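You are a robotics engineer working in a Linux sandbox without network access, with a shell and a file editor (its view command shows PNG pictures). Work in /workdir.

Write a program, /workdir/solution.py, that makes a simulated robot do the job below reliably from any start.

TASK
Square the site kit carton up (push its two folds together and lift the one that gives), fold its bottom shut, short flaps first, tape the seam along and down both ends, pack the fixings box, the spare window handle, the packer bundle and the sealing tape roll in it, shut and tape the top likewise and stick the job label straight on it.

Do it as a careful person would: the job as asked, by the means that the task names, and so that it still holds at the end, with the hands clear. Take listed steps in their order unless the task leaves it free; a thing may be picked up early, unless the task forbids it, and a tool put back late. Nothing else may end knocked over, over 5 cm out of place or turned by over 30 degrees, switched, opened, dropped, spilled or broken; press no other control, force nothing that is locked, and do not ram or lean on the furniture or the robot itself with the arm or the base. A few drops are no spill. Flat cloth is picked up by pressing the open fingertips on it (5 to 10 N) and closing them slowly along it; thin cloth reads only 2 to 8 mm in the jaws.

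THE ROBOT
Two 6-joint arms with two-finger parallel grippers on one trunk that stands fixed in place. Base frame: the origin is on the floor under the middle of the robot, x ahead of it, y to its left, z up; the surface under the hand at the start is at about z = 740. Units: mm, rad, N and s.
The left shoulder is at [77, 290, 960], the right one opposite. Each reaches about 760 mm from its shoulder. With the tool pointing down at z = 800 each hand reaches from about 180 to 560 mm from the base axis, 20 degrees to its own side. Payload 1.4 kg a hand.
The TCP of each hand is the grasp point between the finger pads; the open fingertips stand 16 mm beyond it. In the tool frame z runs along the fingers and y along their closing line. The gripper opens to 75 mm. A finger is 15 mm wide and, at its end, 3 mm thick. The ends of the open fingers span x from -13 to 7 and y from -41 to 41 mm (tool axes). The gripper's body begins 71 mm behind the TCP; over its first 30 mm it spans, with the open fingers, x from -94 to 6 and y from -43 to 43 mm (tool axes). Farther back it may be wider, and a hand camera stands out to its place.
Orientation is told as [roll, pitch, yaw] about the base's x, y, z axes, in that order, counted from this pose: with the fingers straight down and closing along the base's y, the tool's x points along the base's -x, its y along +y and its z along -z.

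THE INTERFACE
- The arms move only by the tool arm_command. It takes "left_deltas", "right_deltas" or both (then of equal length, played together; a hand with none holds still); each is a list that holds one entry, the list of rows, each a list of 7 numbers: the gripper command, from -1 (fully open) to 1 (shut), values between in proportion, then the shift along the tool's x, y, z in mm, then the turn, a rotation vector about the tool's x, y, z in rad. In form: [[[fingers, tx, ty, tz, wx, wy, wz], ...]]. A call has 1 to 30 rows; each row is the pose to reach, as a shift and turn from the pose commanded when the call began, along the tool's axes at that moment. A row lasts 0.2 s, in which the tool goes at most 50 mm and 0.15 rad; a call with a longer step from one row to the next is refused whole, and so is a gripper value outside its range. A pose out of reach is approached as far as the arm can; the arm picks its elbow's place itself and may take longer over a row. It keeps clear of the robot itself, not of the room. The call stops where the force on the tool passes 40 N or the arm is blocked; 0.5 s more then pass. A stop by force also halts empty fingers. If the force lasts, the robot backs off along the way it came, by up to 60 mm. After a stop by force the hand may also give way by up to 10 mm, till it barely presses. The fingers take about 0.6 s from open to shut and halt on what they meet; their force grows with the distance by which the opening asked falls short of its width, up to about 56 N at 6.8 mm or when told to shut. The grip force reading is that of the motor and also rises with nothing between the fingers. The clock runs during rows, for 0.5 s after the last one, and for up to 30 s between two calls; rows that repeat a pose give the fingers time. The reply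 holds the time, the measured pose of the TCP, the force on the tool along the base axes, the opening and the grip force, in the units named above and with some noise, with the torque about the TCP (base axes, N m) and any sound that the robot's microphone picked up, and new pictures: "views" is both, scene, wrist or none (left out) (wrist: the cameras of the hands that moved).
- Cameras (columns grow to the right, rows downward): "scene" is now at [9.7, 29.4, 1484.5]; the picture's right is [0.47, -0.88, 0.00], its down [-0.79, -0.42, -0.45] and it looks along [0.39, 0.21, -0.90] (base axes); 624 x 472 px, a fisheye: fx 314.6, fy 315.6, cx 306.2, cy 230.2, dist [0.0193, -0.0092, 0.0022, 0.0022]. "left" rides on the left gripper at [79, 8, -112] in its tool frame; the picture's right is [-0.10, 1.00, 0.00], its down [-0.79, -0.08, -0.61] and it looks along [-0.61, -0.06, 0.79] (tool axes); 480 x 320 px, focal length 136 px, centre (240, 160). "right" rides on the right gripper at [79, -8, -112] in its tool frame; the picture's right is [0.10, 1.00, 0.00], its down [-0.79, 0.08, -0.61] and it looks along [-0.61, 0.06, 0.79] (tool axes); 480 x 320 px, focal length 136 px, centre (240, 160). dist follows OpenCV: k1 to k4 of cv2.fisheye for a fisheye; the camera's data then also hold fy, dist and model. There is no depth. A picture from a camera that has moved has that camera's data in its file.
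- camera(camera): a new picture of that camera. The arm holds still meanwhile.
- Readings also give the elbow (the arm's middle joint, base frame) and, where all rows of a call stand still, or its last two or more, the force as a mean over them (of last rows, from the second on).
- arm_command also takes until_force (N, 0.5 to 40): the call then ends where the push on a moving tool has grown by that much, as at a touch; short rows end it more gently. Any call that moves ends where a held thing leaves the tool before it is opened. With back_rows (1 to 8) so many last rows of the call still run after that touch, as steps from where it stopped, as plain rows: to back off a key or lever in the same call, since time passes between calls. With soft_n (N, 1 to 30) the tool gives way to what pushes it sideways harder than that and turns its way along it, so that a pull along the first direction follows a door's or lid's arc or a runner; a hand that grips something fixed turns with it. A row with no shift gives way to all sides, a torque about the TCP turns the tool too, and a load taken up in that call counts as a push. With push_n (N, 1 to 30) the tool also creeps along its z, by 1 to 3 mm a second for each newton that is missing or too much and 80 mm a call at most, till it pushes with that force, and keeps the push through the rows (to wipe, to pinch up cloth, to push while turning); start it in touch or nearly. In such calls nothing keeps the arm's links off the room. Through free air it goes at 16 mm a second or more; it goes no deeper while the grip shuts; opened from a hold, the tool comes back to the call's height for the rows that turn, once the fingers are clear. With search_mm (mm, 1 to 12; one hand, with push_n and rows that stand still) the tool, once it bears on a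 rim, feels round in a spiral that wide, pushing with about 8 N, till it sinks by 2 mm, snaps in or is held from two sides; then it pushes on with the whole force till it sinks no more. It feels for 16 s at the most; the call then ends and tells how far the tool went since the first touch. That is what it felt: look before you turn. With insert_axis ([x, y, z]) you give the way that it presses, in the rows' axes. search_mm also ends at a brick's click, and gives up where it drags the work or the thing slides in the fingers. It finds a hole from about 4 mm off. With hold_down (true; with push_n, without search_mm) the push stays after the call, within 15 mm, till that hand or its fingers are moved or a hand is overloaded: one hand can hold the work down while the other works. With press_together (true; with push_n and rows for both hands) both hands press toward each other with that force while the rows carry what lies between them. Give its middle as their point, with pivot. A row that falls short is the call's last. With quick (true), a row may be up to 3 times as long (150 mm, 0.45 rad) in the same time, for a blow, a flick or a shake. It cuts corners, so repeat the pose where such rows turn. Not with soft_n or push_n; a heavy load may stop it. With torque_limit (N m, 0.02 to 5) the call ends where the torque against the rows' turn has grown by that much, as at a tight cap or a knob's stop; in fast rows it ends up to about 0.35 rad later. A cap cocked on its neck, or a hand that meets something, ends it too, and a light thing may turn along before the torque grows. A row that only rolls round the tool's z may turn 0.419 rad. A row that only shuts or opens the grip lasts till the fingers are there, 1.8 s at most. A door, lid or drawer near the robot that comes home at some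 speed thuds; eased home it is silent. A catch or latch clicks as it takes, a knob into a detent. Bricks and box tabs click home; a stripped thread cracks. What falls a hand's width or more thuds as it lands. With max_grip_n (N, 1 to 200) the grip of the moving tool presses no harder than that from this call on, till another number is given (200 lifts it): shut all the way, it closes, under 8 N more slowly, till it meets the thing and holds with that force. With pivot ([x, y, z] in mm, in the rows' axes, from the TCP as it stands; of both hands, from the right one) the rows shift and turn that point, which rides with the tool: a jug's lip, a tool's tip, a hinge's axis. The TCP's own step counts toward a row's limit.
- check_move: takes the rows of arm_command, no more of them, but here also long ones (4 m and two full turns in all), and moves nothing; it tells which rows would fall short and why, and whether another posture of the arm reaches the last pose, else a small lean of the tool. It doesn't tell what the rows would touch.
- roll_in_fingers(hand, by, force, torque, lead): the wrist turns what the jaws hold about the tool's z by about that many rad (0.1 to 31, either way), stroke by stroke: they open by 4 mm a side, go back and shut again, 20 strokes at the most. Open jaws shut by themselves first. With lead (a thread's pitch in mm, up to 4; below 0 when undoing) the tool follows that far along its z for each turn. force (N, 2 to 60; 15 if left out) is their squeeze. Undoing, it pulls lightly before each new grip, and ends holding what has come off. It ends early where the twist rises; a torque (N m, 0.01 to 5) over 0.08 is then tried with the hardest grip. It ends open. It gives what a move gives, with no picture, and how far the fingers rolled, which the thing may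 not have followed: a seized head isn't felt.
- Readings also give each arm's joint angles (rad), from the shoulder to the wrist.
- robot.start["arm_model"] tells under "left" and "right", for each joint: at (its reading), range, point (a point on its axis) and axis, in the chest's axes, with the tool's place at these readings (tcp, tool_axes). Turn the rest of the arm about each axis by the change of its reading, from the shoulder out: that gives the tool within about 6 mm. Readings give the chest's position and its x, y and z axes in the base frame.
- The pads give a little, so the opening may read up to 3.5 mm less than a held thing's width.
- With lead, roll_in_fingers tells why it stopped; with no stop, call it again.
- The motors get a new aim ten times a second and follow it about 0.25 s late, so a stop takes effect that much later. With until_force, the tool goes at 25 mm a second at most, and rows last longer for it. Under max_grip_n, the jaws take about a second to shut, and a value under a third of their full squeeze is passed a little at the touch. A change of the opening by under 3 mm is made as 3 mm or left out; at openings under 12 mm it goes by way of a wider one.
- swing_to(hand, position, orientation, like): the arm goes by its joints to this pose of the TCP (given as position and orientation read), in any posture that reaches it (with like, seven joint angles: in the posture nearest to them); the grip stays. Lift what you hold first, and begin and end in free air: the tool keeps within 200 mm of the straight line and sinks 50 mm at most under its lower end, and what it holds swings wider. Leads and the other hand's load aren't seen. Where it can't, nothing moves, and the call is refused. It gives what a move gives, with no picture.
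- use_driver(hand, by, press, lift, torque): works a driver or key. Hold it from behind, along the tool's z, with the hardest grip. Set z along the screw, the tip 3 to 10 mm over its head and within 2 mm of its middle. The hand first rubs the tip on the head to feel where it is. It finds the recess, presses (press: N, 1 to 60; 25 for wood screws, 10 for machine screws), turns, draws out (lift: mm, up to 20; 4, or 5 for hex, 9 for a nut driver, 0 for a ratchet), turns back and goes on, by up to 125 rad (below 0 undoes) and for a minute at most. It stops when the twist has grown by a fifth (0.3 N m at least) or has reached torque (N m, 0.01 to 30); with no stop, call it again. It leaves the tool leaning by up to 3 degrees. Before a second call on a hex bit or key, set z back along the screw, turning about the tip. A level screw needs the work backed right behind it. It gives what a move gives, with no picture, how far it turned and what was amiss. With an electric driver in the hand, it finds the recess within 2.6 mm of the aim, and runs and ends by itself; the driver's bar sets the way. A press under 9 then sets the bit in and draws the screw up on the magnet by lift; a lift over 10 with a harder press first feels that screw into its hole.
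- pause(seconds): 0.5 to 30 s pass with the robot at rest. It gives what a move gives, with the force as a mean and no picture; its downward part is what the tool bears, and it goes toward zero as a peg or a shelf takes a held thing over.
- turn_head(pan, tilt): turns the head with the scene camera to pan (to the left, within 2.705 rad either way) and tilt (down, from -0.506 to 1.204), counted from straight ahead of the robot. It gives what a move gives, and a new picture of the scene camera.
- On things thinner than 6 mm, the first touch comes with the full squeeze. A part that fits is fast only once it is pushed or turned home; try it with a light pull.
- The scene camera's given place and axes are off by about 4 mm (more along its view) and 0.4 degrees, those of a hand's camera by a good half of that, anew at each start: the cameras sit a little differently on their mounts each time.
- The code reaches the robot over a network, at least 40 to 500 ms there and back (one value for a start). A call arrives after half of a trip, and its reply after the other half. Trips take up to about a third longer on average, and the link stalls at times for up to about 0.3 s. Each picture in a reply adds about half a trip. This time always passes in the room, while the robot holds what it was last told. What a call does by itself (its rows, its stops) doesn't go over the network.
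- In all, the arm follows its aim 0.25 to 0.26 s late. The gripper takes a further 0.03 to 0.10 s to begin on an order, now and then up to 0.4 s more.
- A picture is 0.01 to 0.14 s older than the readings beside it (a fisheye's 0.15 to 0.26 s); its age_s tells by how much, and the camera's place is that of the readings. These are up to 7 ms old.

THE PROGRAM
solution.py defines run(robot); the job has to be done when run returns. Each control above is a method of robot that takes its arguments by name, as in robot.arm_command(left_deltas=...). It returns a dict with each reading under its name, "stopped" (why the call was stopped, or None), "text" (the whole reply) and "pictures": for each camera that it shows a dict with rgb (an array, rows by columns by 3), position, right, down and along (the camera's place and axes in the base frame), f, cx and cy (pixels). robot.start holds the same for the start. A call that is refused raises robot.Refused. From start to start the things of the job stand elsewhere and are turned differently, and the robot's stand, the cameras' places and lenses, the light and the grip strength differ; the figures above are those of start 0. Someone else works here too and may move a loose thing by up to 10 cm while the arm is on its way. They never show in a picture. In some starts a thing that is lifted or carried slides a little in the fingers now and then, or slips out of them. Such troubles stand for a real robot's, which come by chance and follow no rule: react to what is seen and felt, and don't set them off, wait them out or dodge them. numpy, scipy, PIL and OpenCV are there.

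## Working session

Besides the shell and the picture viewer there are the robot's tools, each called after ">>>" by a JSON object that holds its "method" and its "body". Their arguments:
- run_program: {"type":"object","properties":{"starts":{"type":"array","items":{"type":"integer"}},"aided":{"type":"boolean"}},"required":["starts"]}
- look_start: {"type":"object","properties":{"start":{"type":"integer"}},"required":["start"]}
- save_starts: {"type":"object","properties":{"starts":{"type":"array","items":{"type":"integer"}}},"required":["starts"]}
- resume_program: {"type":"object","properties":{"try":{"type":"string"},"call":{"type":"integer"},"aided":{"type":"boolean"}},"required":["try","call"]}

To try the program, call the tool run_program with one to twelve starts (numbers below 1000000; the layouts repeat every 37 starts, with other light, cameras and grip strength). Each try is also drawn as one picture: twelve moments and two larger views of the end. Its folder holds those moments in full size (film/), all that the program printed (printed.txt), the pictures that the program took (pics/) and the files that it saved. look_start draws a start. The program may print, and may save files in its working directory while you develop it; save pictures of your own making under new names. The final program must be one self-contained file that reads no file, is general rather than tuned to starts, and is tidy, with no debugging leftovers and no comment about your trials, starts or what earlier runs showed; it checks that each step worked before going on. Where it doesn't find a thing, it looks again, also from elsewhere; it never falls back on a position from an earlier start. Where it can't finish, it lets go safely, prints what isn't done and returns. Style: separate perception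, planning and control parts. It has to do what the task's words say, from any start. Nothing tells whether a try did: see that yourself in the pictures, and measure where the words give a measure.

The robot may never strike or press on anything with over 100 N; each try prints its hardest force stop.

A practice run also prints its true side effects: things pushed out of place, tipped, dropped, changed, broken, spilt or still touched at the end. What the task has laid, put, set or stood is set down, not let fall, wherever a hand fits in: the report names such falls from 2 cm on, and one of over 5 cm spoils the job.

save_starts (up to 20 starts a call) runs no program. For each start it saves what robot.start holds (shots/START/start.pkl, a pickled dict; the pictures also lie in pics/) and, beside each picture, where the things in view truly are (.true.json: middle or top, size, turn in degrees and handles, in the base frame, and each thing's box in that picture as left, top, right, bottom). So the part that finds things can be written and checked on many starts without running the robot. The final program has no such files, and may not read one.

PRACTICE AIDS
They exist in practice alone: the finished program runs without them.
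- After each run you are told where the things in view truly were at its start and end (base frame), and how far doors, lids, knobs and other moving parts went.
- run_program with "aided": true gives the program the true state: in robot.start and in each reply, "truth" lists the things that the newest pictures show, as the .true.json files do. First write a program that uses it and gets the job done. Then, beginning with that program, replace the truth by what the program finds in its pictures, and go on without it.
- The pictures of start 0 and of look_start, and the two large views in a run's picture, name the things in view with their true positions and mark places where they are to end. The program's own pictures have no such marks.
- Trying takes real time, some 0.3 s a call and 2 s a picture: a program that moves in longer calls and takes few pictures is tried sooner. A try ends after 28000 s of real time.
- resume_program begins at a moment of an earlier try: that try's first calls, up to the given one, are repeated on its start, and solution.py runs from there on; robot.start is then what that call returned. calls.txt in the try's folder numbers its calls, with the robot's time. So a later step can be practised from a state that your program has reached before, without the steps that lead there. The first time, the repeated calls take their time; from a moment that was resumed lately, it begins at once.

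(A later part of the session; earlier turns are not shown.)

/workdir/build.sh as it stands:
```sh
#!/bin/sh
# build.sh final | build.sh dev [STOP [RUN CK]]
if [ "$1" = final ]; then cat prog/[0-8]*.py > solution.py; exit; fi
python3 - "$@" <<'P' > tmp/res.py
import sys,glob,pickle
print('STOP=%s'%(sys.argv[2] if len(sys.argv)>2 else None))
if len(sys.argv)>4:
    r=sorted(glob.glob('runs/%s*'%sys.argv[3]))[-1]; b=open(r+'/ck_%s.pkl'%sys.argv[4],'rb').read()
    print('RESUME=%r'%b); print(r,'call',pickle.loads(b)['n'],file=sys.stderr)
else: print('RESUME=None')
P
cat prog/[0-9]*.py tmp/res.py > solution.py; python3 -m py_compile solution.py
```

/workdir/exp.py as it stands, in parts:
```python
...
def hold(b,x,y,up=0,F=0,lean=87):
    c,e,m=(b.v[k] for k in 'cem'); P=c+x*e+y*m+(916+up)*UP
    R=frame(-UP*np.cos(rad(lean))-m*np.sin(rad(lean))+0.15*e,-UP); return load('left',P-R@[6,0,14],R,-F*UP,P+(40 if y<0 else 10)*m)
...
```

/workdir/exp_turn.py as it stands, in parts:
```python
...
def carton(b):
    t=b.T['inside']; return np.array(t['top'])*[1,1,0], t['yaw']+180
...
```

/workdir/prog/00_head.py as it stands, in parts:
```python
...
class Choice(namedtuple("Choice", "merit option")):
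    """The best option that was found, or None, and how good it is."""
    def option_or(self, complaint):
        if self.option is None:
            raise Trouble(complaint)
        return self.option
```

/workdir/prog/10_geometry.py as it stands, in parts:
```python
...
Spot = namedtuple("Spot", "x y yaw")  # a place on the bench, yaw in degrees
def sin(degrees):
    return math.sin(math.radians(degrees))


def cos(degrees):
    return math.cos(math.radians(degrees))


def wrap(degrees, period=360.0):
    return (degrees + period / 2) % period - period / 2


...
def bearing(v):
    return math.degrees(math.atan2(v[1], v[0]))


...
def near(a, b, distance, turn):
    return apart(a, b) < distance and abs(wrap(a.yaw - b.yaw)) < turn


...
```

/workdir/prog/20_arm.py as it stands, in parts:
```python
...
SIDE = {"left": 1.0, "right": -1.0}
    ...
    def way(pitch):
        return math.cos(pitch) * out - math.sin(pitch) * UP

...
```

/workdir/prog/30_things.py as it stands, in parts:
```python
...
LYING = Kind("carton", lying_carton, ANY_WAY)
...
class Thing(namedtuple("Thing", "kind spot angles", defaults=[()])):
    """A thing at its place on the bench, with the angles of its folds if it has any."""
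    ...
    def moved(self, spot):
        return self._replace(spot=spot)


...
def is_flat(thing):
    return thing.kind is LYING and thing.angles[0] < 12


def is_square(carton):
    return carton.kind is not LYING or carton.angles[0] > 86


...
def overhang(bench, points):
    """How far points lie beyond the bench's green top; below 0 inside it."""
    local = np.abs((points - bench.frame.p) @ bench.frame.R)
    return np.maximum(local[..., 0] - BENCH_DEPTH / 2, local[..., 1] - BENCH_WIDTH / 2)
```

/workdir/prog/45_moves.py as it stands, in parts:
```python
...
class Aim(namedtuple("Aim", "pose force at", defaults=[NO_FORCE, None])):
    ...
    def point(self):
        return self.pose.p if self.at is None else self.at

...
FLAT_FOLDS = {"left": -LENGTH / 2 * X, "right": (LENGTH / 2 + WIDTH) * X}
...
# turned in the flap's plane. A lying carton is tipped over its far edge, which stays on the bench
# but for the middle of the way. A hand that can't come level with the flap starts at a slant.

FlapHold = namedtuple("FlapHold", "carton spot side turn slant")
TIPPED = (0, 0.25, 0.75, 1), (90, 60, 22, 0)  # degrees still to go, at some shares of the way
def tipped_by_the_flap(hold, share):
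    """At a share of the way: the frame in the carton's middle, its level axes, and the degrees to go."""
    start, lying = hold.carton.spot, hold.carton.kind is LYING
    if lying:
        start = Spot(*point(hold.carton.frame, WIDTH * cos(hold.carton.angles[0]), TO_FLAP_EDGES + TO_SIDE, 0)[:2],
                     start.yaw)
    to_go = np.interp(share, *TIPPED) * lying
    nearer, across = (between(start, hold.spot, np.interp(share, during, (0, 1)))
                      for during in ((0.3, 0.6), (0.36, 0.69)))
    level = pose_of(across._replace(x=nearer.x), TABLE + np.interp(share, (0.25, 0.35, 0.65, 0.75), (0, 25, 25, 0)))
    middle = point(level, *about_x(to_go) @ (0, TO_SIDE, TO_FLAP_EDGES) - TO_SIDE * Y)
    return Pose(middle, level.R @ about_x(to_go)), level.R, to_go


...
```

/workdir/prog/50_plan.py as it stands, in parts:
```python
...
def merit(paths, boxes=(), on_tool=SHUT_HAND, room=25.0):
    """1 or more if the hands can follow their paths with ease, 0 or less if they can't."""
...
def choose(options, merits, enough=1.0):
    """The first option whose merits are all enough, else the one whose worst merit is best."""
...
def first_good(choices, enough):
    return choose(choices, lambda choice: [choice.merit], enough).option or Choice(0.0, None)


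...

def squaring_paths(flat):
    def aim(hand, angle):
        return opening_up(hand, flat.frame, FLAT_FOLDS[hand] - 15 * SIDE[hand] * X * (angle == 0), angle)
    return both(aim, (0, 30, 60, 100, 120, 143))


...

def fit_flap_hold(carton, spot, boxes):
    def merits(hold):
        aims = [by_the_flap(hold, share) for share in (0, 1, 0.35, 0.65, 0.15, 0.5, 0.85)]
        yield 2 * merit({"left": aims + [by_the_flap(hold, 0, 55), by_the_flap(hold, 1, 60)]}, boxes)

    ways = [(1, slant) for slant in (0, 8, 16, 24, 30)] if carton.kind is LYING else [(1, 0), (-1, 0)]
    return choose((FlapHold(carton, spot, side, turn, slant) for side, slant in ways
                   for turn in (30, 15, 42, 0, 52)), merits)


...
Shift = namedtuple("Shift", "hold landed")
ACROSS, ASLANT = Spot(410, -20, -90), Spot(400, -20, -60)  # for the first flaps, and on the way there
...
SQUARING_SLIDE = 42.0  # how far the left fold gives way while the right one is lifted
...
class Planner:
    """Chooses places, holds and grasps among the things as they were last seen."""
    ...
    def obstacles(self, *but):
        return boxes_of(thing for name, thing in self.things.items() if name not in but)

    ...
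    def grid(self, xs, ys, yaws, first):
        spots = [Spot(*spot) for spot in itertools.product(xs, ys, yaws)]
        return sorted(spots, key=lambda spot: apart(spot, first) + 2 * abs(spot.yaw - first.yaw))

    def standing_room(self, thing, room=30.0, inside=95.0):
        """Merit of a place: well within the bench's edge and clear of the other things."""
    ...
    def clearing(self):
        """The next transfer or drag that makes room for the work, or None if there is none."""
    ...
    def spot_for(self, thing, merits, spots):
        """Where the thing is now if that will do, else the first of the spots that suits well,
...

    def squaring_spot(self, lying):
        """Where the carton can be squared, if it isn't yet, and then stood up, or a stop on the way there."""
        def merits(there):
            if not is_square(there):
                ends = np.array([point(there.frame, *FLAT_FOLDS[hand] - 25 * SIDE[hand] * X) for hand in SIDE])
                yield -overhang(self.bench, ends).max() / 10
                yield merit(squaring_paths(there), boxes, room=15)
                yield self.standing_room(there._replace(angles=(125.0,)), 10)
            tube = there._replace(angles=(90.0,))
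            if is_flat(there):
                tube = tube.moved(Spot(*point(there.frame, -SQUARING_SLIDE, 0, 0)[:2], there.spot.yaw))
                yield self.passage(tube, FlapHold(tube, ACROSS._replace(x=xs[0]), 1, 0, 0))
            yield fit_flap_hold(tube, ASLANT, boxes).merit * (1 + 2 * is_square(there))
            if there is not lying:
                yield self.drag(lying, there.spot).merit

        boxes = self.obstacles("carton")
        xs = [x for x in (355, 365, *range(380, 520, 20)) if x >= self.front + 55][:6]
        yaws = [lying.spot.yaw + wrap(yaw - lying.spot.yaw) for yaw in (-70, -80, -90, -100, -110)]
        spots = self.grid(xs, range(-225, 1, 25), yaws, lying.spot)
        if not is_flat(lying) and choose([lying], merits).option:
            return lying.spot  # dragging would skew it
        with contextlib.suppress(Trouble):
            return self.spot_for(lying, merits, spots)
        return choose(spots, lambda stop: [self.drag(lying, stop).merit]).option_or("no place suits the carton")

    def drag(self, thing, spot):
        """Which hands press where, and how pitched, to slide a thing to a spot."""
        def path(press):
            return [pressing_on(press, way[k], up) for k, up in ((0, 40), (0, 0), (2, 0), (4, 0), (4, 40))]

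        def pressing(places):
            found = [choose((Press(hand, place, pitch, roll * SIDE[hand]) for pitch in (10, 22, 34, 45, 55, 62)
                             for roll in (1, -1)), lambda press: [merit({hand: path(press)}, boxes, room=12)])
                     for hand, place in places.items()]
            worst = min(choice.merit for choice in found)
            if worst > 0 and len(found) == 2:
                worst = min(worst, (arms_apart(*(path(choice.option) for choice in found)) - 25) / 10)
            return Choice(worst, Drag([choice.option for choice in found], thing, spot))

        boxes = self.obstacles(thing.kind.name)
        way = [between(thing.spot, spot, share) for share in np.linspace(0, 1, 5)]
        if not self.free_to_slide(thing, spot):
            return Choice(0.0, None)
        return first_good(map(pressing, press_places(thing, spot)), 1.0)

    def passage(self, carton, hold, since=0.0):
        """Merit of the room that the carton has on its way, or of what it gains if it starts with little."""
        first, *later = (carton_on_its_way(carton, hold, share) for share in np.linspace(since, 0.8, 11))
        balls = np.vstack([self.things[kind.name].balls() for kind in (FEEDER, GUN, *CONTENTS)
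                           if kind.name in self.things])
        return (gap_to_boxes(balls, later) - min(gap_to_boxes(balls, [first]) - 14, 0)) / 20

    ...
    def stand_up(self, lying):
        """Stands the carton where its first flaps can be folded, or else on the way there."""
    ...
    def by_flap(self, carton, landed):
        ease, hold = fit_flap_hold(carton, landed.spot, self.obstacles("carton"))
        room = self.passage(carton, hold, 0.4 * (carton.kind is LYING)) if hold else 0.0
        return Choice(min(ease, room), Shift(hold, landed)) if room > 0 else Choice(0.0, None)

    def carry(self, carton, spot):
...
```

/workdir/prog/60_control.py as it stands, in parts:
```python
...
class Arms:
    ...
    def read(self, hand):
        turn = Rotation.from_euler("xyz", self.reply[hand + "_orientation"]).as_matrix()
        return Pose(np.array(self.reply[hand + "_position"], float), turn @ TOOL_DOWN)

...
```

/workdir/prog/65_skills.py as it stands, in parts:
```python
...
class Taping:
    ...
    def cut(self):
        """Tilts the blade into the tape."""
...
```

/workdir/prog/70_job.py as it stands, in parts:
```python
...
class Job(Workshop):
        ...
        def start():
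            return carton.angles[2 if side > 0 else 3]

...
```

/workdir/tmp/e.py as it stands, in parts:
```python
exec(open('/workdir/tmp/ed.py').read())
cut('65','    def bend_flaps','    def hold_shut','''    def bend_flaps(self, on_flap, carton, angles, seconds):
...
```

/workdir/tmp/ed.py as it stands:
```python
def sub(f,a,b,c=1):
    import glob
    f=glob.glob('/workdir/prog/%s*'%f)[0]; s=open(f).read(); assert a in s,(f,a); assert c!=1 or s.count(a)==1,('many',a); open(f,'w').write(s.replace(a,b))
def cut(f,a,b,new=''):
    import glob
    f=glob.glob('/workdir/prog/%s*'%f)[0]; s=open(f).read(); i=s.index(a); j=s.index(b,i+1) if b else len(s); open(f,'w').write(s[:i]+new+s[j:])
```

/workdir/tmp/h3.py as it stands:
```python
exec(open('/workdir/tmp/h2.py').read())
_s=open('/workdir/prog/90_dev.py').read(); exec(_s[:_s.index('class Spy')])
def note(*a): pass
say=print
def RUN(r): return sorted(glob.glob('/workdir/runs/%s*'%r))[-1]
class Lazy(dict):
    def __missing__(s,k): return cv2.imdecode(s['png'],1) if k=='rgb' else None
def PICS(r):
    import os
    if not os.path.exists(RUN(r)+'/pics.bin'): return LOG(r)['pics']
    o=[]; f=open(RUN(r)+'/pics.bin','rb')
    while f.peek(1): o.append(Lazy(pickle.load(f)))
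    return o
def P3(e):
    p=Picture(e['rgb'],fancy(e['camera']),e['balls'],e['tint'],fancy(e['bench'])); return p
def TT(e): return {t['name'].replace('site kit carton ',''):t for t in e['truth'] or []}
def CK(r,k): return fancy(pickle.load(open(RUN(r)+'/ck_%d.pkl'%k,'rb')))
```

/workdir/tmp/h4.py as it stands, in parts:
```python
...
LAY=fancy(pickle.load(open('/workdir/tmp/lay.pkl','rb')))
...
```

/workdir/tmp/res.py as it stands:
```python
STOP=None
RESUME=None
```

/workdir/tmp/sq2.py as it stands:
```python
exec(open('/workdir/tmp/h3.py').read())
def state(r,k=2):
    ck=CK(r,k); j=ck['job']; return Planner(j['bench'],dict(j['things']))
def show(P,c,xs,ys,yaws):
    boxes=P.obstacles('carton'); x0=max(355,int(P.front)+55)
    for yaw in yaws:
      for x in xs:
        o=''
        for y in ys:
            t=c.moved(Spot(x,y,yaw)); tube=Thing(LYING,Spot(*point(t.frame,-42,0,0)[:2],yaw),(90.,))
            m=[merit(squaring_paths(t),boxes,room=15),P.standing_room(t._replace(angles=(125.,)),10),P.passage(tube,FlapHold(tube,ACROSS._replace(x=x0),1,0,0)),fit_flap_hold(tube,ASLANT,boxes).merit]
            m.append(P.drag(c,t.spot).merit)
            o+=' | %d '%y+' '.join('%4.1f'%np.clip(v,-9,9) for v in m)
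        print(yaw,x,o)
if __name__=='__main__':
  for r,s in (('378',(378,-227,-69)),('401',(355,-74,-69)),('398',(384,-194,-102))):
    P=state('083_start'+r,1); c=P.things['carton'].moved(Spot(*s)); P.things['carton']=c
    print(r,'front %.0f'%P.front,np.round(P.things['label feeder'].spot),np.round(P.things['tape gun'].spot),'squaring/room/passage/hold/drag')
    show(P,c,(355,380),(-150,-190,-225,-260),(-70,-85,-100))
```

```bash
cd /workdir && cp -r prog tmp/prog_083 && cat > tmp/e1.py <<'EOF'
exec(open('/workdir/tmp/ed.py').read())
sub('45','FlapHold = namedtuple("FlapHold", "carton spot side turn slant")','FlapHold = namedtuple("FlapHold", "carton spot side turn slant drawn", defaults=[0.3])')
sub('45','for during in ((0.3, 0.6), (0.36, 0.69)))','for during in ((hold.drawn, 0.6), (0.36, 0.69)))')
EOF
python3 tmp/e1.py && ./build.sh dev >/dev/null && cat > tmp/sq3.py <<'EOF'
exec(open('/workdir/tmp/sq2.py').read().split("if __name__")[0])
def show(P,c,xs,ys,yaws):
    boxes=P.obstacles('carton'); x0=max(355,int(P.front)+55)
    for yaw in yaws:
      for x in xs:
        o=''
        for y in ys:
            t=c.moved(Spot(x,y,yaw)); tube=Thing(LYING,Spot(*point(t.frame,-42,0,0)[:2],yaw),(90.,))
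            ends = np.array([point(t.frame, *FLAT_FOLDS[hand] - 25 * SIDE[hand] * X) for hand in SIDE])
            m=[-overhang(P.bench, ends).max() / 10,merit(squaring_paths(t),boxes,room=15),P.standing_room(t._replace(angles=(125.,)),10)]+[P.passage(tube,FlapHold(tube,ACROSS._replace(x=x0),1,0,0,d)) for d in (0.3,0.08)]+[fit_flap_hold(tube,ASLANT,boxes).merit]
            m.append(P.drag(c,t.spot).merit)
            o+=' | %d '%y+' '.join('%4.1f'%np.clip(v,-9,9) for v in m)
        print(yaw,x,o)
for r,s in (('378',(378,-227,-69)),('401',(355,-74,-69))):
    P=state('083_start'+r,1); c0=P.things['carton']; print('orig',np.round(c0.spot)); c=c0.moved(Spot(*s)); P.things['carton']=c
    print(r,'front %.0f'%P.front,np.round(P.things['label feeder'].spot),np.round(P.things['tape gun'].spot),'edge/squaring/room/passage/early/hold/drag')
    show(P,c,(355,370),(-110,-150,-190,-225),(-70,-80,-90,-100))
EOF
python3 tmp/sq3.py
```

```text
orig [ 395. -281.  -67.]
378 front 259 [549. -73. -13.] [ 499. -683.   34.] edge/squaring/room/passage/early/hold/drag
-70 355  | -110  4.8 -1.2  0.4 -1.2  0.1  0.0  3.7 | -150  4.8 -1.2  0.7 -1.0  0.3  0.0  3.7 | -190  4.8 -1.2  0.7 -0.4  1.0  0.0  3.7 | -225  4.8 -1.2  0.7  0.1  1.6  0.0  3.7
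-70 370  | -110  6.3 -0.2 -1.0 -1.1  0.1  0.4  0.0 | -150  6.3 -0.2  0.4 -1.2  0.1  0.4  0.0 | -190  6.3 -0.2  1.0 -1.0  0.3  0.2  3.7 | -225  6.3 -0.2  1.0 -0.5  0.9  0.2  3.7
-80 355  | -110  7.0  0.6  0.8 -1.2  0.1  0.0  3.8 | -150  7.1  1.5  0.9 -1.1  0.2  0.0  3.8 | -190  7.1  1.5  0.9 -0.8  0.5  0.0  3.8 | -225  7.1  1.5  0.9 -0.6  0.8  0.0  3.8
-80 370  | -110  8.5  1.1 -0.7 -1.1  0.1  0.6  0.0 | -150  8.6  2.0  0.0 -1.2  0.1  0.6  0.0 | -190  8.6  2.3  0.7 -1.2  0.1  0.6  3.8 | -225  8.6  2.3  1.1 -1.2  0.1  0.6  3.7
-90 355  | -110  9.0  2.1  0.8 -1.2  0.1  0.4  3.5 | -150  9.0  3.3  0.8 -1.2  0.1  0.4  3.7 | -190  9.0  3.3  0.8 -1.2  0.1  0.4  3.8 | -225  9.0  3.1  0.8 -1.2  0.1  0.4  3.8
-90 370  | -110  9.0  2.1 -0.7 -1.1  0.1  1.0  0.0 | -150  9.0  3.8 -0.7 -1.1  0.1  1.0  0.0 | -190  9.0  3.4 -0.7 -1.1  0.1  1.0  0.0 | -225  9.0  2.9 -0.7 -0.5  0.1  1.0  3.7
-100 355  | -110  4.7  0.2  0.4 -1.2  0.1  1.1  0.0 | -150  4.7  0.4 -0.3 -1.1  0.1  1.1  0.0 | -190  4.7  2.0 -1.0 -0.8  0.1  1.1  0.0 | -225  4.7  1.7 -1.6  0.4  0.7  1.1  3.6
-100 370  | -110  6.2  1.2 -1.1 -1.1  0.1  1.2  0.0 | -150  6.2  1.3 -1.8 -1.0  0.1  1.2  0.0 | -190  6.2  1.2 -2.5 -0.2  0.1  1.2  0.0 | -225  6.2  0.7 -3.1 -0.0  0.7  1.2  3.7
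orig [ 379. -265.    6.]
401 front 208 [542.  18.  -1.] [ 473. -506.   22.] edge/squaring/room/passage/early/hold/drag
-70 355  | -110  9.0 -1.2  1.7 -0.5  0.9  0.0  3.9 | -150  9.0 -1.2  1.7  0.1  1.6  0.0  3.8 | -190  9.0 -1.6  1.7  0.7  2.3  0.0  3.3 | -225  9.0 -1.9  1.7  1.2  2.8  0.0  0.0
-70 370  | -110  9.0 -0.2  1.6 -1.1  0.2  0.4  3.8 | -150  9.0 -0.2  2.0 -0.5  0.9  0.4  3.8 | -190  9.0 -1.9  2.0  0.1  1.6  0.2  2.5 | -225  9.0 -1.9  2.0  0.6  2.2  0.2  0.0
-80 355  | -110  9.0  0.6  1.8 -0.9  0.4  0.0  3.9 | -150  9.0  0.3  1.8 -0.6  0.7  0.0  3.8 | -190  9.0 -1.0  1.8 -0.3  1.1  0.0  0.0 | -225  9.0 -0.5  1.8  1.2  2.0  0.0  0.0
-80 370  | -110  9.0  1.1  0.6 -1.2  0.1  0.6  3.8 | -150  9.0 -0.1  1.3 -1.2  0.1  0.6  3.8 | -190  9.0 -1.0  2.0 -0.4  0.3  0.6  0.0 | -225  9.0 -1.0  2.1  1.2  1.6  0.6  0.0
-90 355  | -110  9.0  2.2  0.7 -1.2  0.1  0.4  3.5 | -150  9.0  0.9  0.7 -0.8  0.1  0.4  3.7 | -190  9.0  1.1  0.7  0.6  0.8  0.4  0.0 | -225  9.0  0.8  0.8  1.9  2.5  0.4  0.0
-90 370  | -110  9.0  1.9 -0.8 -1.1  0.1  1.0  0.0 | -150  9.0  0.6 -0.8 -0.0  0.1  1.0  3.8 | -190  9.0  0.6 -0.8  0.1  0.8  1.0  0.0 | -225  9.0  0.5  0.7  1.6  2.1  1.0  0.0
-100 355  | -110  9.0  0.2 -2.2 -0.6  0.2  1.1  0.0 | -150  9.0  0.4 -2.5  0.2  0.7  1.1  3.0 | -190  9.0  0.9 -0.7  1.2  1.4  1.1  0.0 | -225  9.0  0.9  1.1  2.2  3.0  1.1  0.0
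-100 370  | -110  9.0  0.2 -3.7 -0.0  0.1  1.2  0.0 | -150  9.0 -0.0 -4.0  0.0  0.5  1.2  3.4 | -190  9.0 -0.1 -1.0  1.1  1.1  1.2  0.0 | -225  9.0  0.5  0.9  2.0  2.8  1.2  0.0
```

```bash
cd /workdir && ls -d runs/* 2>/dev/null | tail -3; cat n.sh; cat > tmp/sqstat.py <<'EOF'
import re,glob,sys,numpy as np,os
base=os.path.dirname(sorted(glob.glob('/workdir/**/083_start378',recursive=True))[0])
for d in sorted(glob.glob(base+'/0[78]*_start*')):
    f=glob.glob(d+'/**/notes.txt',recursive=True)
    if not f: continue
    L=open(f[0]).read().split('\n'); last=None; o=[]; state=0; seen=set()
    for l in L:
        if '== 3' in l: break
        m=re.match(r'#(\d+) find carton \d+ \[\s*([-\d.]+)\s+([-\d.]+)\s+([-\d.]+)\s*\] \[\s*([-\d.]+)\s*\] \S+ (\S+)',l)
        if m and float(m[6])>0.5:
            cur=np.array([float(m[i]) for i in range(2,6)])
            if state and last is not None:
                a=np.radians(last[2]); dv=cur[:2]-last[:2]
                o.append('%s from(%.0f %.0f %.0f a%.0f) d(%.0f %.0f %.1f) a%.0f'%('SQ',*last,dv@[np.cos(a),np.sin(a)],dv@[-np.sin(a),np.cos(a)],cur[2]-last[2],cur[3]))
            state=0; last=cur
        if ' folds ' in l: state=1
    if o: print(os.path.basename(d),' | '.join(o[:3]))
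EOF
python3 tmp/sqstat.py | tail -60
```

```text
runs/083_start403
runs/083_start405
runs/083_start406
#!/bin/sh
# n.sh RUN [grep -v pattern]: the notes
cat $(ls -d /workdir/runs/$1* | tail -1)/notes.txt | grep -v "${2:- look }" | sed 's/array//g; s/\.0\([],]\)/\1/g; s/[{}'"'"']//g; s/  */ /g' | grep '^#' | cut -c1-${3:-150}
075_start148 SQ from(465 -173 -80 a2) d(-31 -0 -0.2) a94
075_start157 SQ from(406 -166 -93 a2) d(-38 -4 1.6) a92
075_start171 SQ from(427 -241 -98 a2) d(-53 -1 -2.4) a92
077_start185 SQ from(463 -173 -79 a2) d(-36 -1 0.3) a94
077_start186 SQ from(408 -75 -99 a2) d(-121 -14 -9.2) a2 | SQ from(385 0 -93 a4) d(-34 -2 -2.8) a90
077_start187 SQ from(439 -218 -102 a2) d(-54 -4 0.8) a90
077_start192 SQ from(446 -202 -76 a2) d(1 11 -4.0) a2 | SQ from(456 -199 -80 a4) d(-42 6 2.2) a93
077_start193 SQ from(381 -205 -69 a2) d(-134 4 2.5) a39
077_start196 SQ from(483 -207 -85 a2) d(-36 -2 0.7) a94
077_start202 SQ from(535 -124 -90 a2) d(-51 -6 1.8) a92
077_start207 SQ from(443 -212 -79 a2) d(-45 3 -1.1) a94
077_start208 SQ from(433 -233 -98 a2) d(-44 -10 4.7) a94
077_start211 SQ from(379 -204 -90 a2) d(-44 -2 0.6) a94
080_start227 SQ from(381 -207 -79 a2) d(-42 4 1.0) a17 | SQ from(377 -154 -80 a5) d(-29 -1 -0.4) a94
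080_start229 SQ from(444 -202 -78 a2) d(-43 3 -3.8) a94
080_start230 SQ from(363 -167 -84 a2) d(-58 5 -2.3) a92
080_start233 SQ from(483 -209 -86 a2) d(-29 -0 2.2) a94
080_start235 SQ from(486 -100 -80 a2) d(-50 3 0.4) a92
080_start237 SQ from(502 -179 -90 a2) d(-51 1 -1.7) a92
080_start239 SQ from(531 -122 -89 a2) d(-47 1 -0.8) a92
080_start244 SQ from(440 -208 -78 a2) d(-44 2 -1.2) a94
080_start251 SQ from(384 -205 -91 a2) d(-50 -0 1.7) a93
080_start253 SQ from(381 -122 -79 a2) d(-48 10 -0.5) a91
080_start255 SQ from(502 -173 -91 a2) d(-39 1 -0.4) a92
080_start256 SQ from(447 -194 -90 a2) d(-35 0 1.9) a93
081_start299 SQ from(459 -28 -90 a2) d(-48 -2 -3.4) a92
081_start300 SQ from(448 -122 -80 a2) d(-32 2 0.9) a93
081_start302 SQ from(487 -196 -91 a2) d(-58 -4 -0.7) a87
081_start304 SQ from(363 -164 -77 a2) d(-53 8 -2.3) a93
081_start305 SQ from(402 -168 -92 a2) d(-34 -1 -1.3) a92
081_start306 SQ from(482 -114 -80 a2) d(-69 3 -5.1) a89
081_start308 SQ from(444 -213 -80 a2) d(-42 3 -1.0) a94
081_start310 SQ from(392 -213 -87 a2) d(-43 -0 -0.6) a94
081_start311 SQ from(504 -182 -91 a2) d(-52 1 -1.3) a92
081_start318 SQ from(440 -206 -78 a2) d(-48 3 -1.5) a94
081_start325 SQ from(381 -203 -90 a2) d(-36 -36 3.4) a93
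081_start327 SQ from(364 -124 -81 a2) d(-31 4 0.1) a93
082_start305 SQ from(404 -167 -93 a2) d(-36 -6 0.3) a92
082_start306 SQ from(489 -150 -80 a2) d(-103 0 -5.3) a88
082_start308 SQ from(442 -286 -81 a2) d(-91 -3 1.0) a94
082_start311 SQ from(503 -182 -91 a2) d(-46 1 0.5) a93
082_start327 SQ from(354 -150 -87 a2) d(-42 7 -0.1) a91
082_start349 SQ from(433 -277 -77 a2) d(-54 1 -1.1) a76 | SQ from(421 -219 -78 a2) d(-4 2 -0.8) a75 | SQ from(421 -209 -78 a2) d(-28 7 1.0) a94
082_start351 SQ from(395 -161 -91 a2) d(-48 0 1.1) a92
082_start352 SQ from(386 -52 -80 a2) d(-42 -1 2.2) a90
082_start353 SQ from(387 -150 -90 a2) d(-22 -4 -1.6) a95
082_start354 SQ from(424 -69 -81 a2) d(-49 1 -2.0) a92
082_start357 SQ from(445 -173 -80 a2) d(-31 -1 -0.1) a94
083_start382 SQ from(406 -226 -80 a2) d(-45 -1 -1.5) a18 | SQ from(397 -159 -82 a11) d(-38 -1 -1.8) a93
083_start385 SQ from(503 -178 -90 a2) d(-36 -0 0.8) a93
083_start395 SQ from(435 -228 -90 a2) d(-46 -1 1.5) a93
083_start397 SQ from(424 -275 -90 a2) d(-44 -2 0.0) a93
083_start398 SQ from(384 -194 -102 a2) d(-47 -4 3.9) a86
083_start400 SQ from(484 -95 -91 a2) d(-49 -1 -3.4) a93
083_start402 SQ from(429 -226 -90 a2) d(-115 13 0.6) a60
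083_start403 SQ from(484 -222 -91 a2) d(-47 -3 2.4) a93
083_start405 SQ from(386 -176 -80 a2) d(-45 -1 -1.0) a93
083_start406 SQ from(430 -71 -76 a2) d(-57 3 0.5) a91
```

```bash
cd /workdir && cat > tmp/e2.py <<'EOF'
exec(open('/workdir/tmp/ed.py').read())
sub('30','carton.angles[0] > 86','carton.angles[0] > 84')
cut('50','    def squaring_spot(self, lying):','    def drag(self, thing, spot):','''    def squaring_spot(self, lying):
        """Where the carton can be squared, if it isn't yet, and then stood up, or a stop on the way there."""
        def reach(there):
            if not is_square(there):
                ends = np.array([point(there.frame, *FLAT_FOLDS[hand] - 25 * SIDE[hand] * X) for hand in SIDE])
                yield -overhang(self.bench, ends).max() / 10
                yield merit(squaring_paths(there), boxes, room=15)
            yield fit_flap_hold(squared(there), ASLANT, boxes).merit * (1 + 2 * is_square(there))

        def merits(there):
            tube = squared(there)
            yield self.standing_room(there._replace(angles=(125.0,)), 10)
            yield self.passage(tube, FlapHold(tube, ACROSS._replace(x=xs[0]), 1, 0, 0, True))
            yield from reach(there)

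        def in_one_drag(there):
            yield from merits(there)
            if there is not lying:
                yield self.drag(lying, there.spot).merit

        def by_way_of(stop):
            yield self.drag(lying, stop).merit
            yield max(self.drag(lying.moved(stop), goal).merit, 0.1 * (not near(stop, lying.spot, 40, 15)))

        boxes = self.obstacles("carton")
        xs = [x for x in (355, 362, 370, *range(380, 520, 20)) if x >= self.front + 55][:7]
        yaws = [lying.spot.yaw + wrap(yaw - lying.spot.yaw) for yaw in (-70, -80, -85, -90, -100, -110)]
        spots = self.grid(xs, range(-225, 1, 25), yaws, lying.spot)
        if not is_flat(lying) and choose([lying], reach).option:
            return lying.spot  # dragging would skew it
        with contextlib.suppress(Trouble):
            return self.spot_for(lying, in_one_drag, spots)
        goal = self.spot_for(lying, merits, spots)
        return choose(spots, by_way_of).option_or("the carton can't be dragged to a place that suits it")

''')
sub('50','''def squaring_paths(flat):''','''def squared(lying):
    """The carton as it is expected to lie once it is squared."""
    slid = point(lying.frame, -SQUARING_SLIDE * is_flat(lying), 0, 0)
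    return Thing(LYING, Spot(*slid[:2], lying.spot.yaw), (90.0,))


def squaring_paths(flat):''')
sub('50','def fit_flap_hold(carton, spot, boxes):','def fit_flap_hold(carton, spot, boxes, drawn=False):')
sub('50','FlapHold(carton, spot, side, turn, slant) for side','FlapHold(carton, spot, side, turn, slant, drawn) for side')
sub('45','"carton spot side turn slant drawn", defaults=[0.3])','"carton spot side turn slant drawn")')
sub('45','for during in ((hold.drawn, 0.6), (0.36, 0.69)))','for during in ((0 if hold.drawn else 0.3, 0.6), (0.36, 0.69)))')
sub('45','''# but for the middle of the way. A hand that can't come level with the flap starts at a slant.''','''# but for the middle of the way; with little room behind, it is drawn nearer from the start.
# A hand that can't come level with the flap starts at a slant.''')
sub('50','''        ease, hold = fit_flap_hold(carton, landed.spot, self.obstacles("carton"))
        room = self.passage(carton, hold, 0.4 * (carton.kind is LYING)) if hold else 0.0
        return Choice(min(ease, room), Shift(hold, landed)) if room > 0 else Choice(0.0, None)
''','''        def way(drawn):
            ease, hold = fit_flap_hold(carton, landed.spot, self.obstacles("carton"), drawn)
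            return Choice(hold and min(ease, self.passage(carton, hold)) or 0.0, Shift(hold, landed))

        return first_good(map(way, (False, True) if carton.kind is LYING else (False,)), 0.8)
''')
sub('50','''    def passage(self, carton, hold, since=0.0):''','''    def passage(self, carton, hold):''')
sub('50','np.linspace(since, 0.8, 11)','np.linspace(0, 0.8, 11)')
EOF
python3 tmp/e2.py && ./build.sh dev >/dev/null && sed -i 's/FlapHold(tube,ACROSS._replace(x=x0),1,0,0,d)) for d in (0.3,0.08)/FlapHold(tube,ACROSS._replace(x=x0),1,0,0,d)) for d in (False,True)/' tmp/sq3.py && python3 tmp/sq3.py | cut -c1-200; grep -n "passage(" prog/*.py; sed -n '/def move_by_the_flap/,/def shift/p' prog/65_skills.py
```

```text
orig [ 395. -281.  -67.]
378 front 259 [549. -73. -13.] [ 499. -683.   34.] edge/squaring/room/passage/early/hold/drag
-70 355  | -110  4.8 -1.2  0.4 -1.2  1.2  0.0  3.7 | -150  4.8 -1.2  0.7 -1.0  1.4  0.0  3.7 | -190  4.8 -1.2  0.7 -0.4  2.1  0.0  3.7 | -225  4.8 -1.2  0.7  0.1  2.2  0.0  3.7
-70 370  | -110  6.3 -0.2 -1.0 -1.1  1.3  0.4  0.0 | -150  6.3 -0.2  0.4 -1.2  1.2  0.4  0.0 | -190  6.3 -0.2  1.0 -1.0  1.5  0.2  3.7 | -225  6.3 -0.2  1.0 -0.5  2.1  0.2  3.7
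-80 355  | -110  7.0  0.6  0.8 -1.2  1.3  0.0  3.8 | -150  7.1  1.5  0.9 -1.1  1.4  0.0  3.8 | -190  7.1  1.5  0.9 -0.8  1.7  0.0  3.8 | -225  7.1  1.5  0.9 -0.6  2.0  0.0  3.8
-80 370  | -110  8.5  1.1 -0.7 -1.1  1.4  0.6  0.0 | -150  8.6  2.0  0.0 -1.2  1.4  0.6  0.0 | -190  8.6  2.3  0.7 -1.2  1.4  0.6  3.8 | -225  8.6  2.3  1.1 -1.2  1.4  0.6  3.7
-90 355  | -110  9.0  2.1  0.8 -1.2  1.4  0.4  3.5 | -150  9.0  3.3  0.8 -1.2  1.4  0.4  3.7 | -190  9.0  3.3  0.8 -1.2  1.4  0.4  3.8 | -225  9.0  3.1  0.8 -1.2  1.4  0.4  3.8
-90 370  | -110  9.0  2.1 -0.7 -1.1  1.5  1.0  0.0 | -150  9.0  3.8 -0.7 -1.1  1.5  1.0  0.0 | -190  9.0  3.4 -0.7 -1.1  1.5  1.0  0.0 | -225  9.0  2.9 -0.7 -0.5  1.5  1.0  3.7
-100 355  | -110  4.7  0.2  0.4 -1.2  1.4  1.1  0.0 | -150  4.7  0.4 -0.3 -1.1  1.4  1.1  0.0 | -190  4.7  2.0 -1.0 -0.8  1.4  1.1  0.0 | -225  4.7  1.7 -1.6  0.4  1.0  1.1  3.6
-100 370  | -110  6.2  1.2 -1.1 -1.1  1.5  1.2  0.0 | -150  6.2  1.3 -1.8 -1.0  1.5  1.2  0.0 | -190  6.2  1.2 -2.5 -0.2  1.5  1.2  0.0 | -225  6.2  0.7 -3.1 -0.0  1.0  1.2  3.7
orig [ 379. -265.    6.]
401 front 208 [542.  18.  -1.] [ 473. -506.   22.] edge/squaring/room/passage/early/hold/drag
-70 355  | -110  9.0 -1.2  1.7 -0.5  2.0  0.0  3.9 | -150  9.0 -1.2  1.7  0.1  2.7  0.0  3.8 | -190  9.0 -1.6  1.7  0.7  3.2  0.0  3.3 | -225  9.0 -1.9  1.7  1.2  3.2  0.0  0.0
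-70 370  | -110  9.0 -0.2  1.6 -1.1  1.4  0.4  3.8 | -150  9.0 -0.2  2.0 -0.5  2.1  0.4  3.8 | -190  9.0 -1.9  2.0  0.1  2.7  0.2  2.5 | -225  9.0 -1.9  2.0  0.6  3.2  0.2  0.0
-80 355  | -110  9.0  0.6  1.8 -0.9  1.6  0.0  3.9 | -150  9.0  0.3  1.8 -0.6  2.0  0.0  3.8 | -190  9.0 -1.0  1.8 -0.3  2.3  0.0  0.0 | -225  9.0 -0.5  1.8  1.2  2.9  0.0  0.0
-80 370  | -110  9.0  1.1  0.6 -1.2  1.4  0.6  3.8 | -150  9.0 -0.1  1.3 -1.2  1.4  0.6  3.8 | -190  9.0 -1.0  2.0 -0.4  1.7  0.6  0.0 | -225  9.0 -1.0  2.1  1.2  2.4  0.6  0.0
-90 355  | -110  9.0  2.2  0.7 -1.2  1.4  0.4  3.5 | -150  9.0  0.9  0.7 -0.8  1.4  0.4  3.7 | -190  9.0  1.1  0.7  0.6  1.4  0.4  0.0 | -225  9.0  0.8  0.8  1.9  2.8  0.4  0.0
-90 370  | -110  9.0  1.9 -0.8 -1.1  1.5  1.0  0.0 | -150  9.0  0.6 -0.8 -0.0  1.5  1.0  3.8 | -190  9.0  0.6 -0.8  0.1  1.0  1.0  0.0 | -225  9.0  0.5  0.7  1.6  2.6  1.0  0.0
-100 355  | -110  9.0  0.2 -2.2 -0.6  1.3  1.1  0.0 | -150  9.0  0.4 -2.5  0.2  0.9  1.1  3.0 | -190  9.0  0.9 -0.7  1.2  2.1  1.1  0.0 | -225  9.0  0.9  1.1  2.2  3.2  1.1  0.0
-100 370  | -110  9.0  0.2 -3.7 -0.0  1.5  1.2  0.0 | -150  9.0 -0.0 -4.0  0.0  1.0  1.2  3.4 | -190  9.0 -0.1 -1.0  1.1  1.9  1.2  0.0 | -225  9.0  0.5  0.9  2.0  3.2  1.2  0.0
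prog/50_plan.py:432:            yield self.passage(tube, FlapHold(tube, ACROSS._replace(x=xs[0]), 1, 0, 0, True))
prog/50_plan.py:475:    def passage(self, carton, hold):
prog/50_plan.py:486:            yield self.passage(carton, hold_for(carton, landed.spot))
prog/50_plan.py:512:            return Choice(hold and min(ease, self.passage(carton, hold)) or 0.0, Shift(hold, landed))
    def move_by_the_flap(self, hold):
        """Slanted jaws would break the flap's crease, so they first lift it into line with them."""
        def path(first, last, count):
            return {"left": [by_the_flap(hold, share, 0, CARTON_WEIGHT * np.clip(min(10 * share - 2, 8 - 10 * share), 0, 1))
                             for share in np.linspace(first, last, count)]}

        arms, in_line = self.arms, 0.0
        self.reach_flap("left", by_the_flap(hold, 0, 50), by_the_flap(hold, 0))
        for lifted in range(7, hold.slant - 8, 7):
            arms.fingers(25.0, left=10 + 0.7 * (hold.slant + 7 - lifted))
            arms.trim["left"][2] = max(arms.trim["left"][2], 6)
            in_line = np.interp(lifted, 90 - np.array(TIPPED[1]), TIPPED[0])
            arms.settle("left", by_the_flap(hold, in_line), 3, 5.0)
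            note('cage',lifted,arms.opening('left'),arms.pose('left').p-by_the_flap(hold,in_line).pose.p)
        self.pinch_flap("left")
        arms.trim["left"] /= 2
        self.follow(path(in_line, 1, 21), 8, 2)
        self.arms.fingers(left=40.0)
        self.follow({"left": [by_the_flap(hold, 1, 60)]}, 8)

    def shift(self, hold):
```

```bash
cd /workdir && cat > tmp/sq4.py <<'EOF'
exec(open('/workdir/tmp/h4.py').read())
def f(s): return '%3.0f,%4.0f,%3.0f'%tuple(s)
def go(n):
    L=LAY[n]; T=dict(L['things']); P=Planner(L['bench'],T); o='%2d fr%3.0f F %s'%(n,P.front,f(T['carton'].spot))
    for k in range(10):
        tr=P.clearing()
        if not tr: break
        if isinstance(tr,Drag): T[tr.thing.kind.name]=tr.thing.moved(tr.spot)
        else: T[tr.thing.kind.name]=Thing(tr.thing.kind,Spot(*tr.target.p[:2],bearing(tr.target.R[:,0])))
    c0=T['carton']; rng=np.random.default_rng(n); worst=0
    for rep in range(REPS):
        c=c0.moved(Spot(*np.add(c0.spot,rng.normal(0,1,3)*(3,3,1)))); o+=' |'
        try:
            for j in range(8):
                T['carton']=c; t0=time.process_time(); s=P.squaring_spot(c); worst=max(worst,time.process_time()-t0)
                if s!=c.spot:
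                    o+=' d' if is_flat(c) else ' DRAGTUBE(%s>%s)'%(f(c.spot),f(s)); c=c.moved(Spot(*np.add(s,rng.normal(0,1,3)*(3.5,3.5,1.5))))
                    if not is_flat(c): c=c._replace(angles=(rng.choice([60.,85.]),))
                elif is_square(c): break
                else:
                    o+=' s'; c=Thing(LYING,Spot(*point(c.frame,-rng.normal(45,12)*is_flat(c),rng.normal(0,4),0)[:2],c.spot.yaw+rng.normal(0,2.2)),(rng.normal(92,2),))
            else: o+=' LOOP'
            T['carton']=c; t0=time.process_time(); m,sh=P.stand_up(c); worst=max(worst,time.process_time()-t0); o+=' u%.1f%s'%(m,'D'*sh.hold.drawn)
        except Trouble as e: o+=' FAIL %r at %s'%(e,f(c.spot))
    return o+' t%.0f'%worst
REPS=int(os.environ.get('REPS',3)) if 'os' in dir() else 3
import os; REPS=int(os.environ.get('REPS',3))
if __name__=='__main__':
    from multiprocessing import Pool
    with Pool(2) as p:
        for o in p.imap(go,[int(a) for a in sys.argv[1:]] or range(37)): print(o,flush=True)
EOF
time OMP_NUM_THREADS=1 REPS=5 timeout 570 python3 tmp/sq4.py
```

```text
 0 fr259 F 486,-178,-76 | d s u1.8 | d s u2.1 | d s u2.1 | d s u2.0 | d s u2.4D t0
 1 fr207 F 480, -70,-103 | d s u1.5 | d s u1.1 | d s u1.6 | d s u1.6 | d s u1.1 t1
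 2 fr258 F 486,-290,-106 | d s u2.0 | d s u2.1 | d s u2.2 | d s u2.5 | d s u2.4 t0
 3 fr313 F 455, -35,-91 | s u1.1 | s u2.1 | s u2.1 | s u1.6 | s u1.8 t0
 4 fr257 F 527,-119,-83 | d s u2.2D | d s u1.1 | d s u2.1D | d s u1.9D | d s u2.1D t0
 5 fr222 F 382,-248,-77 | s u0.9 | s u0.4 | s u0.5 | s u1.1 | s u0.8 t21
 6 fr308 F 555,-196,-104 | d s u1.8 | d s u2.0 | d s u1.6 | d s u1.3 | d s u1.9 t1
 7 fr314 F 444,-242, 26 | d s u2.3 | d s u2.1 | d s u1.5 | d s u1.4 | d s u1.1 t0
 8 fr265 F 401,-276,-67 | d s u0.6D | d s u0.9D | d s u0.7D | d s u0.4D | d s u0.4D t8
 9 fr263 F 540,-182,-129 | d s u1.2 | d s u1.6 | d s u1.2 | d s u1.0 | d s u1.3 t3
10 fr313 F 488,-148,-85 | d s u1.7 | d s u1.5 | d s u2.0 | d s u1.5 | d s u1.4 t1
11 fr363 F 516,-266,-66 | d s u2.1 | d s u2.1 | d s u2.1 | d s u2.0 | d s u2.1 t0
12 fr265 F 463,-284,-80 | d s u1.3D | d s u1.3D | d s u1.4D | d s u1.9D | d s u2.0D t1
13 fr367 F 474, -98,-60 | d s u1.5 | d s u1.5 | d s u2.1 | d s u1.4 | d s u1.5 t1
14 fr209 F 392,-209,-88 | s u1.3 | s u1.3D | s u1.3 | s u1.3 | s u1.3 t0
15 fr367 F 524,-206,-98 | d s u2.0 | d s u1.0 | d s u2.3 | d s u1.1 | d s u2.2 t1
16 fr264 F 446,-276,-68 | d s u1.4 | d s u1.4 | d s u1.2 | d s u1.6 | d s u1.5 t1
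17 fr368 F 536,-121,-89 | s u2.9 | s u1.4 | s u1.0 | s u1.9 | s u1.2 t0
18 fr259 F 397,-164,-91 | s u1.3 | s u1.1 | s u1.1 | s u1.1 | s u1.6 t0
19 fr212 F 478,-128,-83 | d s u1.5D | d s u1.5D | d s u1.6D | d s u1.6D | d s u1.8D t1
20 fr218 F 430,-151,-91 | d s u1.1 | d s u1.3 | d s u1.3 | d s u1.3 | d s u1.3 t1
21 fr215 F 423, -63,-80 | d s u1.7D | d s u1.4D | d s u1.7D | d s u1.0 | s u1.3D t3
22 fr309 F 444,-271,-71 | d s u1.5 | d s u1.3 | d s u1.3 | d s u1.3 | d s u1.6 t1
23 fr260 F 426,-237,-99 | s u2.6 | s u2.4 | s u2.3 | s u2.2 | s u2.2 t0
24 fr267 F 509,-179,-79 | d s u0.8 | d s u2.1D | d s u1.9D | d s u1.7D | d s u1.2 t4
25 fr260 F 430,-225,-90 | s u2.1 | s u1.6 | s u2.0 | s u2.1 | s u1.1 t0
26 fr212 F 351,-251,-87 | d s u1.3 | d s u1.0 | d s u1.1 | d s u1.3 | d s u1.2 t1
27 fr258 F 430,-275,-90 | s u1.9 | s u1.9 | s u1.9 | s u1.9 | s u1.5 t0
28 fr261 F 464,-211,-128 | d s u1.5 | d s u1.6 | d s u1.4 | d s u1.7 | d s u1.3 t1
29 fr268 F 410,-272,-107 | d s u1.2D | d s u1.0D | d s u1.4D | d s u1.1D | d s u1.3D t7
30 fr311 F 546, -92,-116 | d s u2.0 | d s u2.1 | d s u2.1 | d s u1.7 | d s u2.0 t0
31 fr220 F 391,-267,  6 | d s u0.7D | d s u0.8D | d s u0.5D | d s u0.9D | d s u0.7D t13
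32 fr315 F 483,-272,-90 | d s u1.5D | d s u0.9 | d s u1.9D | d s u1.4D | d s u1.9D t2
33 fr365 F 557,-251,-122 | d s u2.2 | d s u2.1 | d s u2.2 | d s u2.1 | d s u2.2 t0
34 fr317 F 517,-207,-98 | d s u1.5 | d s u1.3 | d s u1.4 | d s u1.5 | d s u1.4 t1
35 fr210 F 472,-230,-84 | d s u1.5D | d s u1.5D | d s u1.8D | d s u1.9D | d s u1.6D t1
36 fr315 F 430, -73,-75 | s u1.6 | s u1.5 | s u2.0 | s u1.7 | s u1.5 t0
real	4m49.574s
user	7m37.260s
sys	0m0.158s
```

```bash
cd /workdir
./n.sh 083_start382 "" 170 | awk -F'[# ]' '$2>=104 && $2<=122'; echo; ./n.sh 083_start382 "" 170 | awk -F'[# ]' '$2>=178 && $2<=200'; echo; ./n.sh 083_start378 "" 170 | awk -F'[# ]' '$2>=50 && $2<=80'; echo; ./n.sh 083_start398 "" 170 | awk -F'[# ]' '$2>=50 && $2<=68';  echo; ./n.sh 083_start403 "" 170 | awk -F'[# ]' '$2>=150 && $2<=168'
```

```text
#106 confirm window handle left [-1.4 -1.6 -0.9] 0.86 80
#114 grip window handle 0.00 [-1. -1.2 -5.6]
#114 TROUBLE the window handle is not in the jaws
#119 find carton 0 [ 465.7 -282.3 -79.3] [2.] 1.00 0.99 148 0
#119 find window handle 130 [629.4 211. 126.5] [] 0.930288 0.94 49 0
#122 confirm window handle left [-1.4 -0.9 -1.1] 0.87 83

#178 follow left: [1, 2, 3], right: [4, -3, 4]
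#179 follow left: [-1, 6, -13], right: [-6, 1, -8]
#184 find carton 0 [ 406.4 -226.4 -79.9] [2.] 1.00 0.99 153 0
#184 find carton 0 [ 465.8 -282.3 -79.3] [2.] 1.00 0.00 148 0
#188 confirm carton [0.1 0.1 0.1] [2.] 0.99 141
#189 follow left: [-5, 11, -0], right: [-1, -2, -0]
#190 follow left: [-2, 3, 3], right: [3, -12, 0]
#190 folds left: ([-103.1, -1.3, 4.5]), right: ([262.4, 0.7, 2. ])
#191 follow left: [1, -3, 2], right: [2, 4, 6]
#192 follow left: [-3, 8, -3], right: [17, -35, 8]
#192 span 363.50
#193 follow left: [-6, 12, -4], right: [23, -39, 14]
#193 span 364.61
#194 TROUBLE stopped in row 4 (right hand): the force on the tool passed its limit at 40 N (the readings are from after the stop); the commanded pose is now the measured 

#52 set 49.30 [-4.6 1. -1.3]
#56 find carton 0 [ 395.1 -280.8 -67.2] [2.] 1.00 0.96 141 0
#59 confirm window handle left [ 0.1 -4.1 -0.4] 0.88 103
#66 grip window handle 0.70 [-1.2 0.1 -1.8]
#66 TROUBLE the window handle is not in the jaws
#70 find carton 0 [ 395.2 -280.8 -67.2] [2.] 1.00 0.96 141 0
#70 find window handle 130 [433. 11.2 92.5] [] 0.92989504 0.98 58 0
#74 confirm window handle right [-2.5 1.6 0.2] 0.79 105

#53 find carton 0 [ 473.9 -202.5 -127.3] [2.] 1.00 1.00 140 0
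#56 confirm window handle left [-2.2 -5.5 -0.6] 0.80 104
#64 grip window handle 0.00 [-1.2 -0.1 -3.6]
#64 TROUBLE the window handle is not in the jaws
#68 find carton 0 [ 473.9 -202.6 -127.3] [2.] 1.00 1.00 140 0
#68 find window handle 130 [564. 132.9 25.9] [] 0.89923173 0.96 55 0

#150 find carton 0 [ 554.9 -245.8 -124.1] [2.] 1.00 1.00 135 0
#150 == 1 make room cpu 5.68 clock 335.40
#151 find carton 0 [ 554.9 -245.6 -124.1] [2.] 1.00 1.00 136 0
#157 confirm carton [-0.9 -0.4 -0.4] [2.] 1.00 82
#158 follow left: [-1, -1, 7], right: [3, -1, 8]
#159 follow left: [-2, -1, 7], right: [-4, 2, 4]
#160 follow left: [15, 1, 7], right: [-2, -5, 4]
#161 TROUBLE stopped in row 4 (left hand): the arm was blocked; the commanded pose is now the measured one
```

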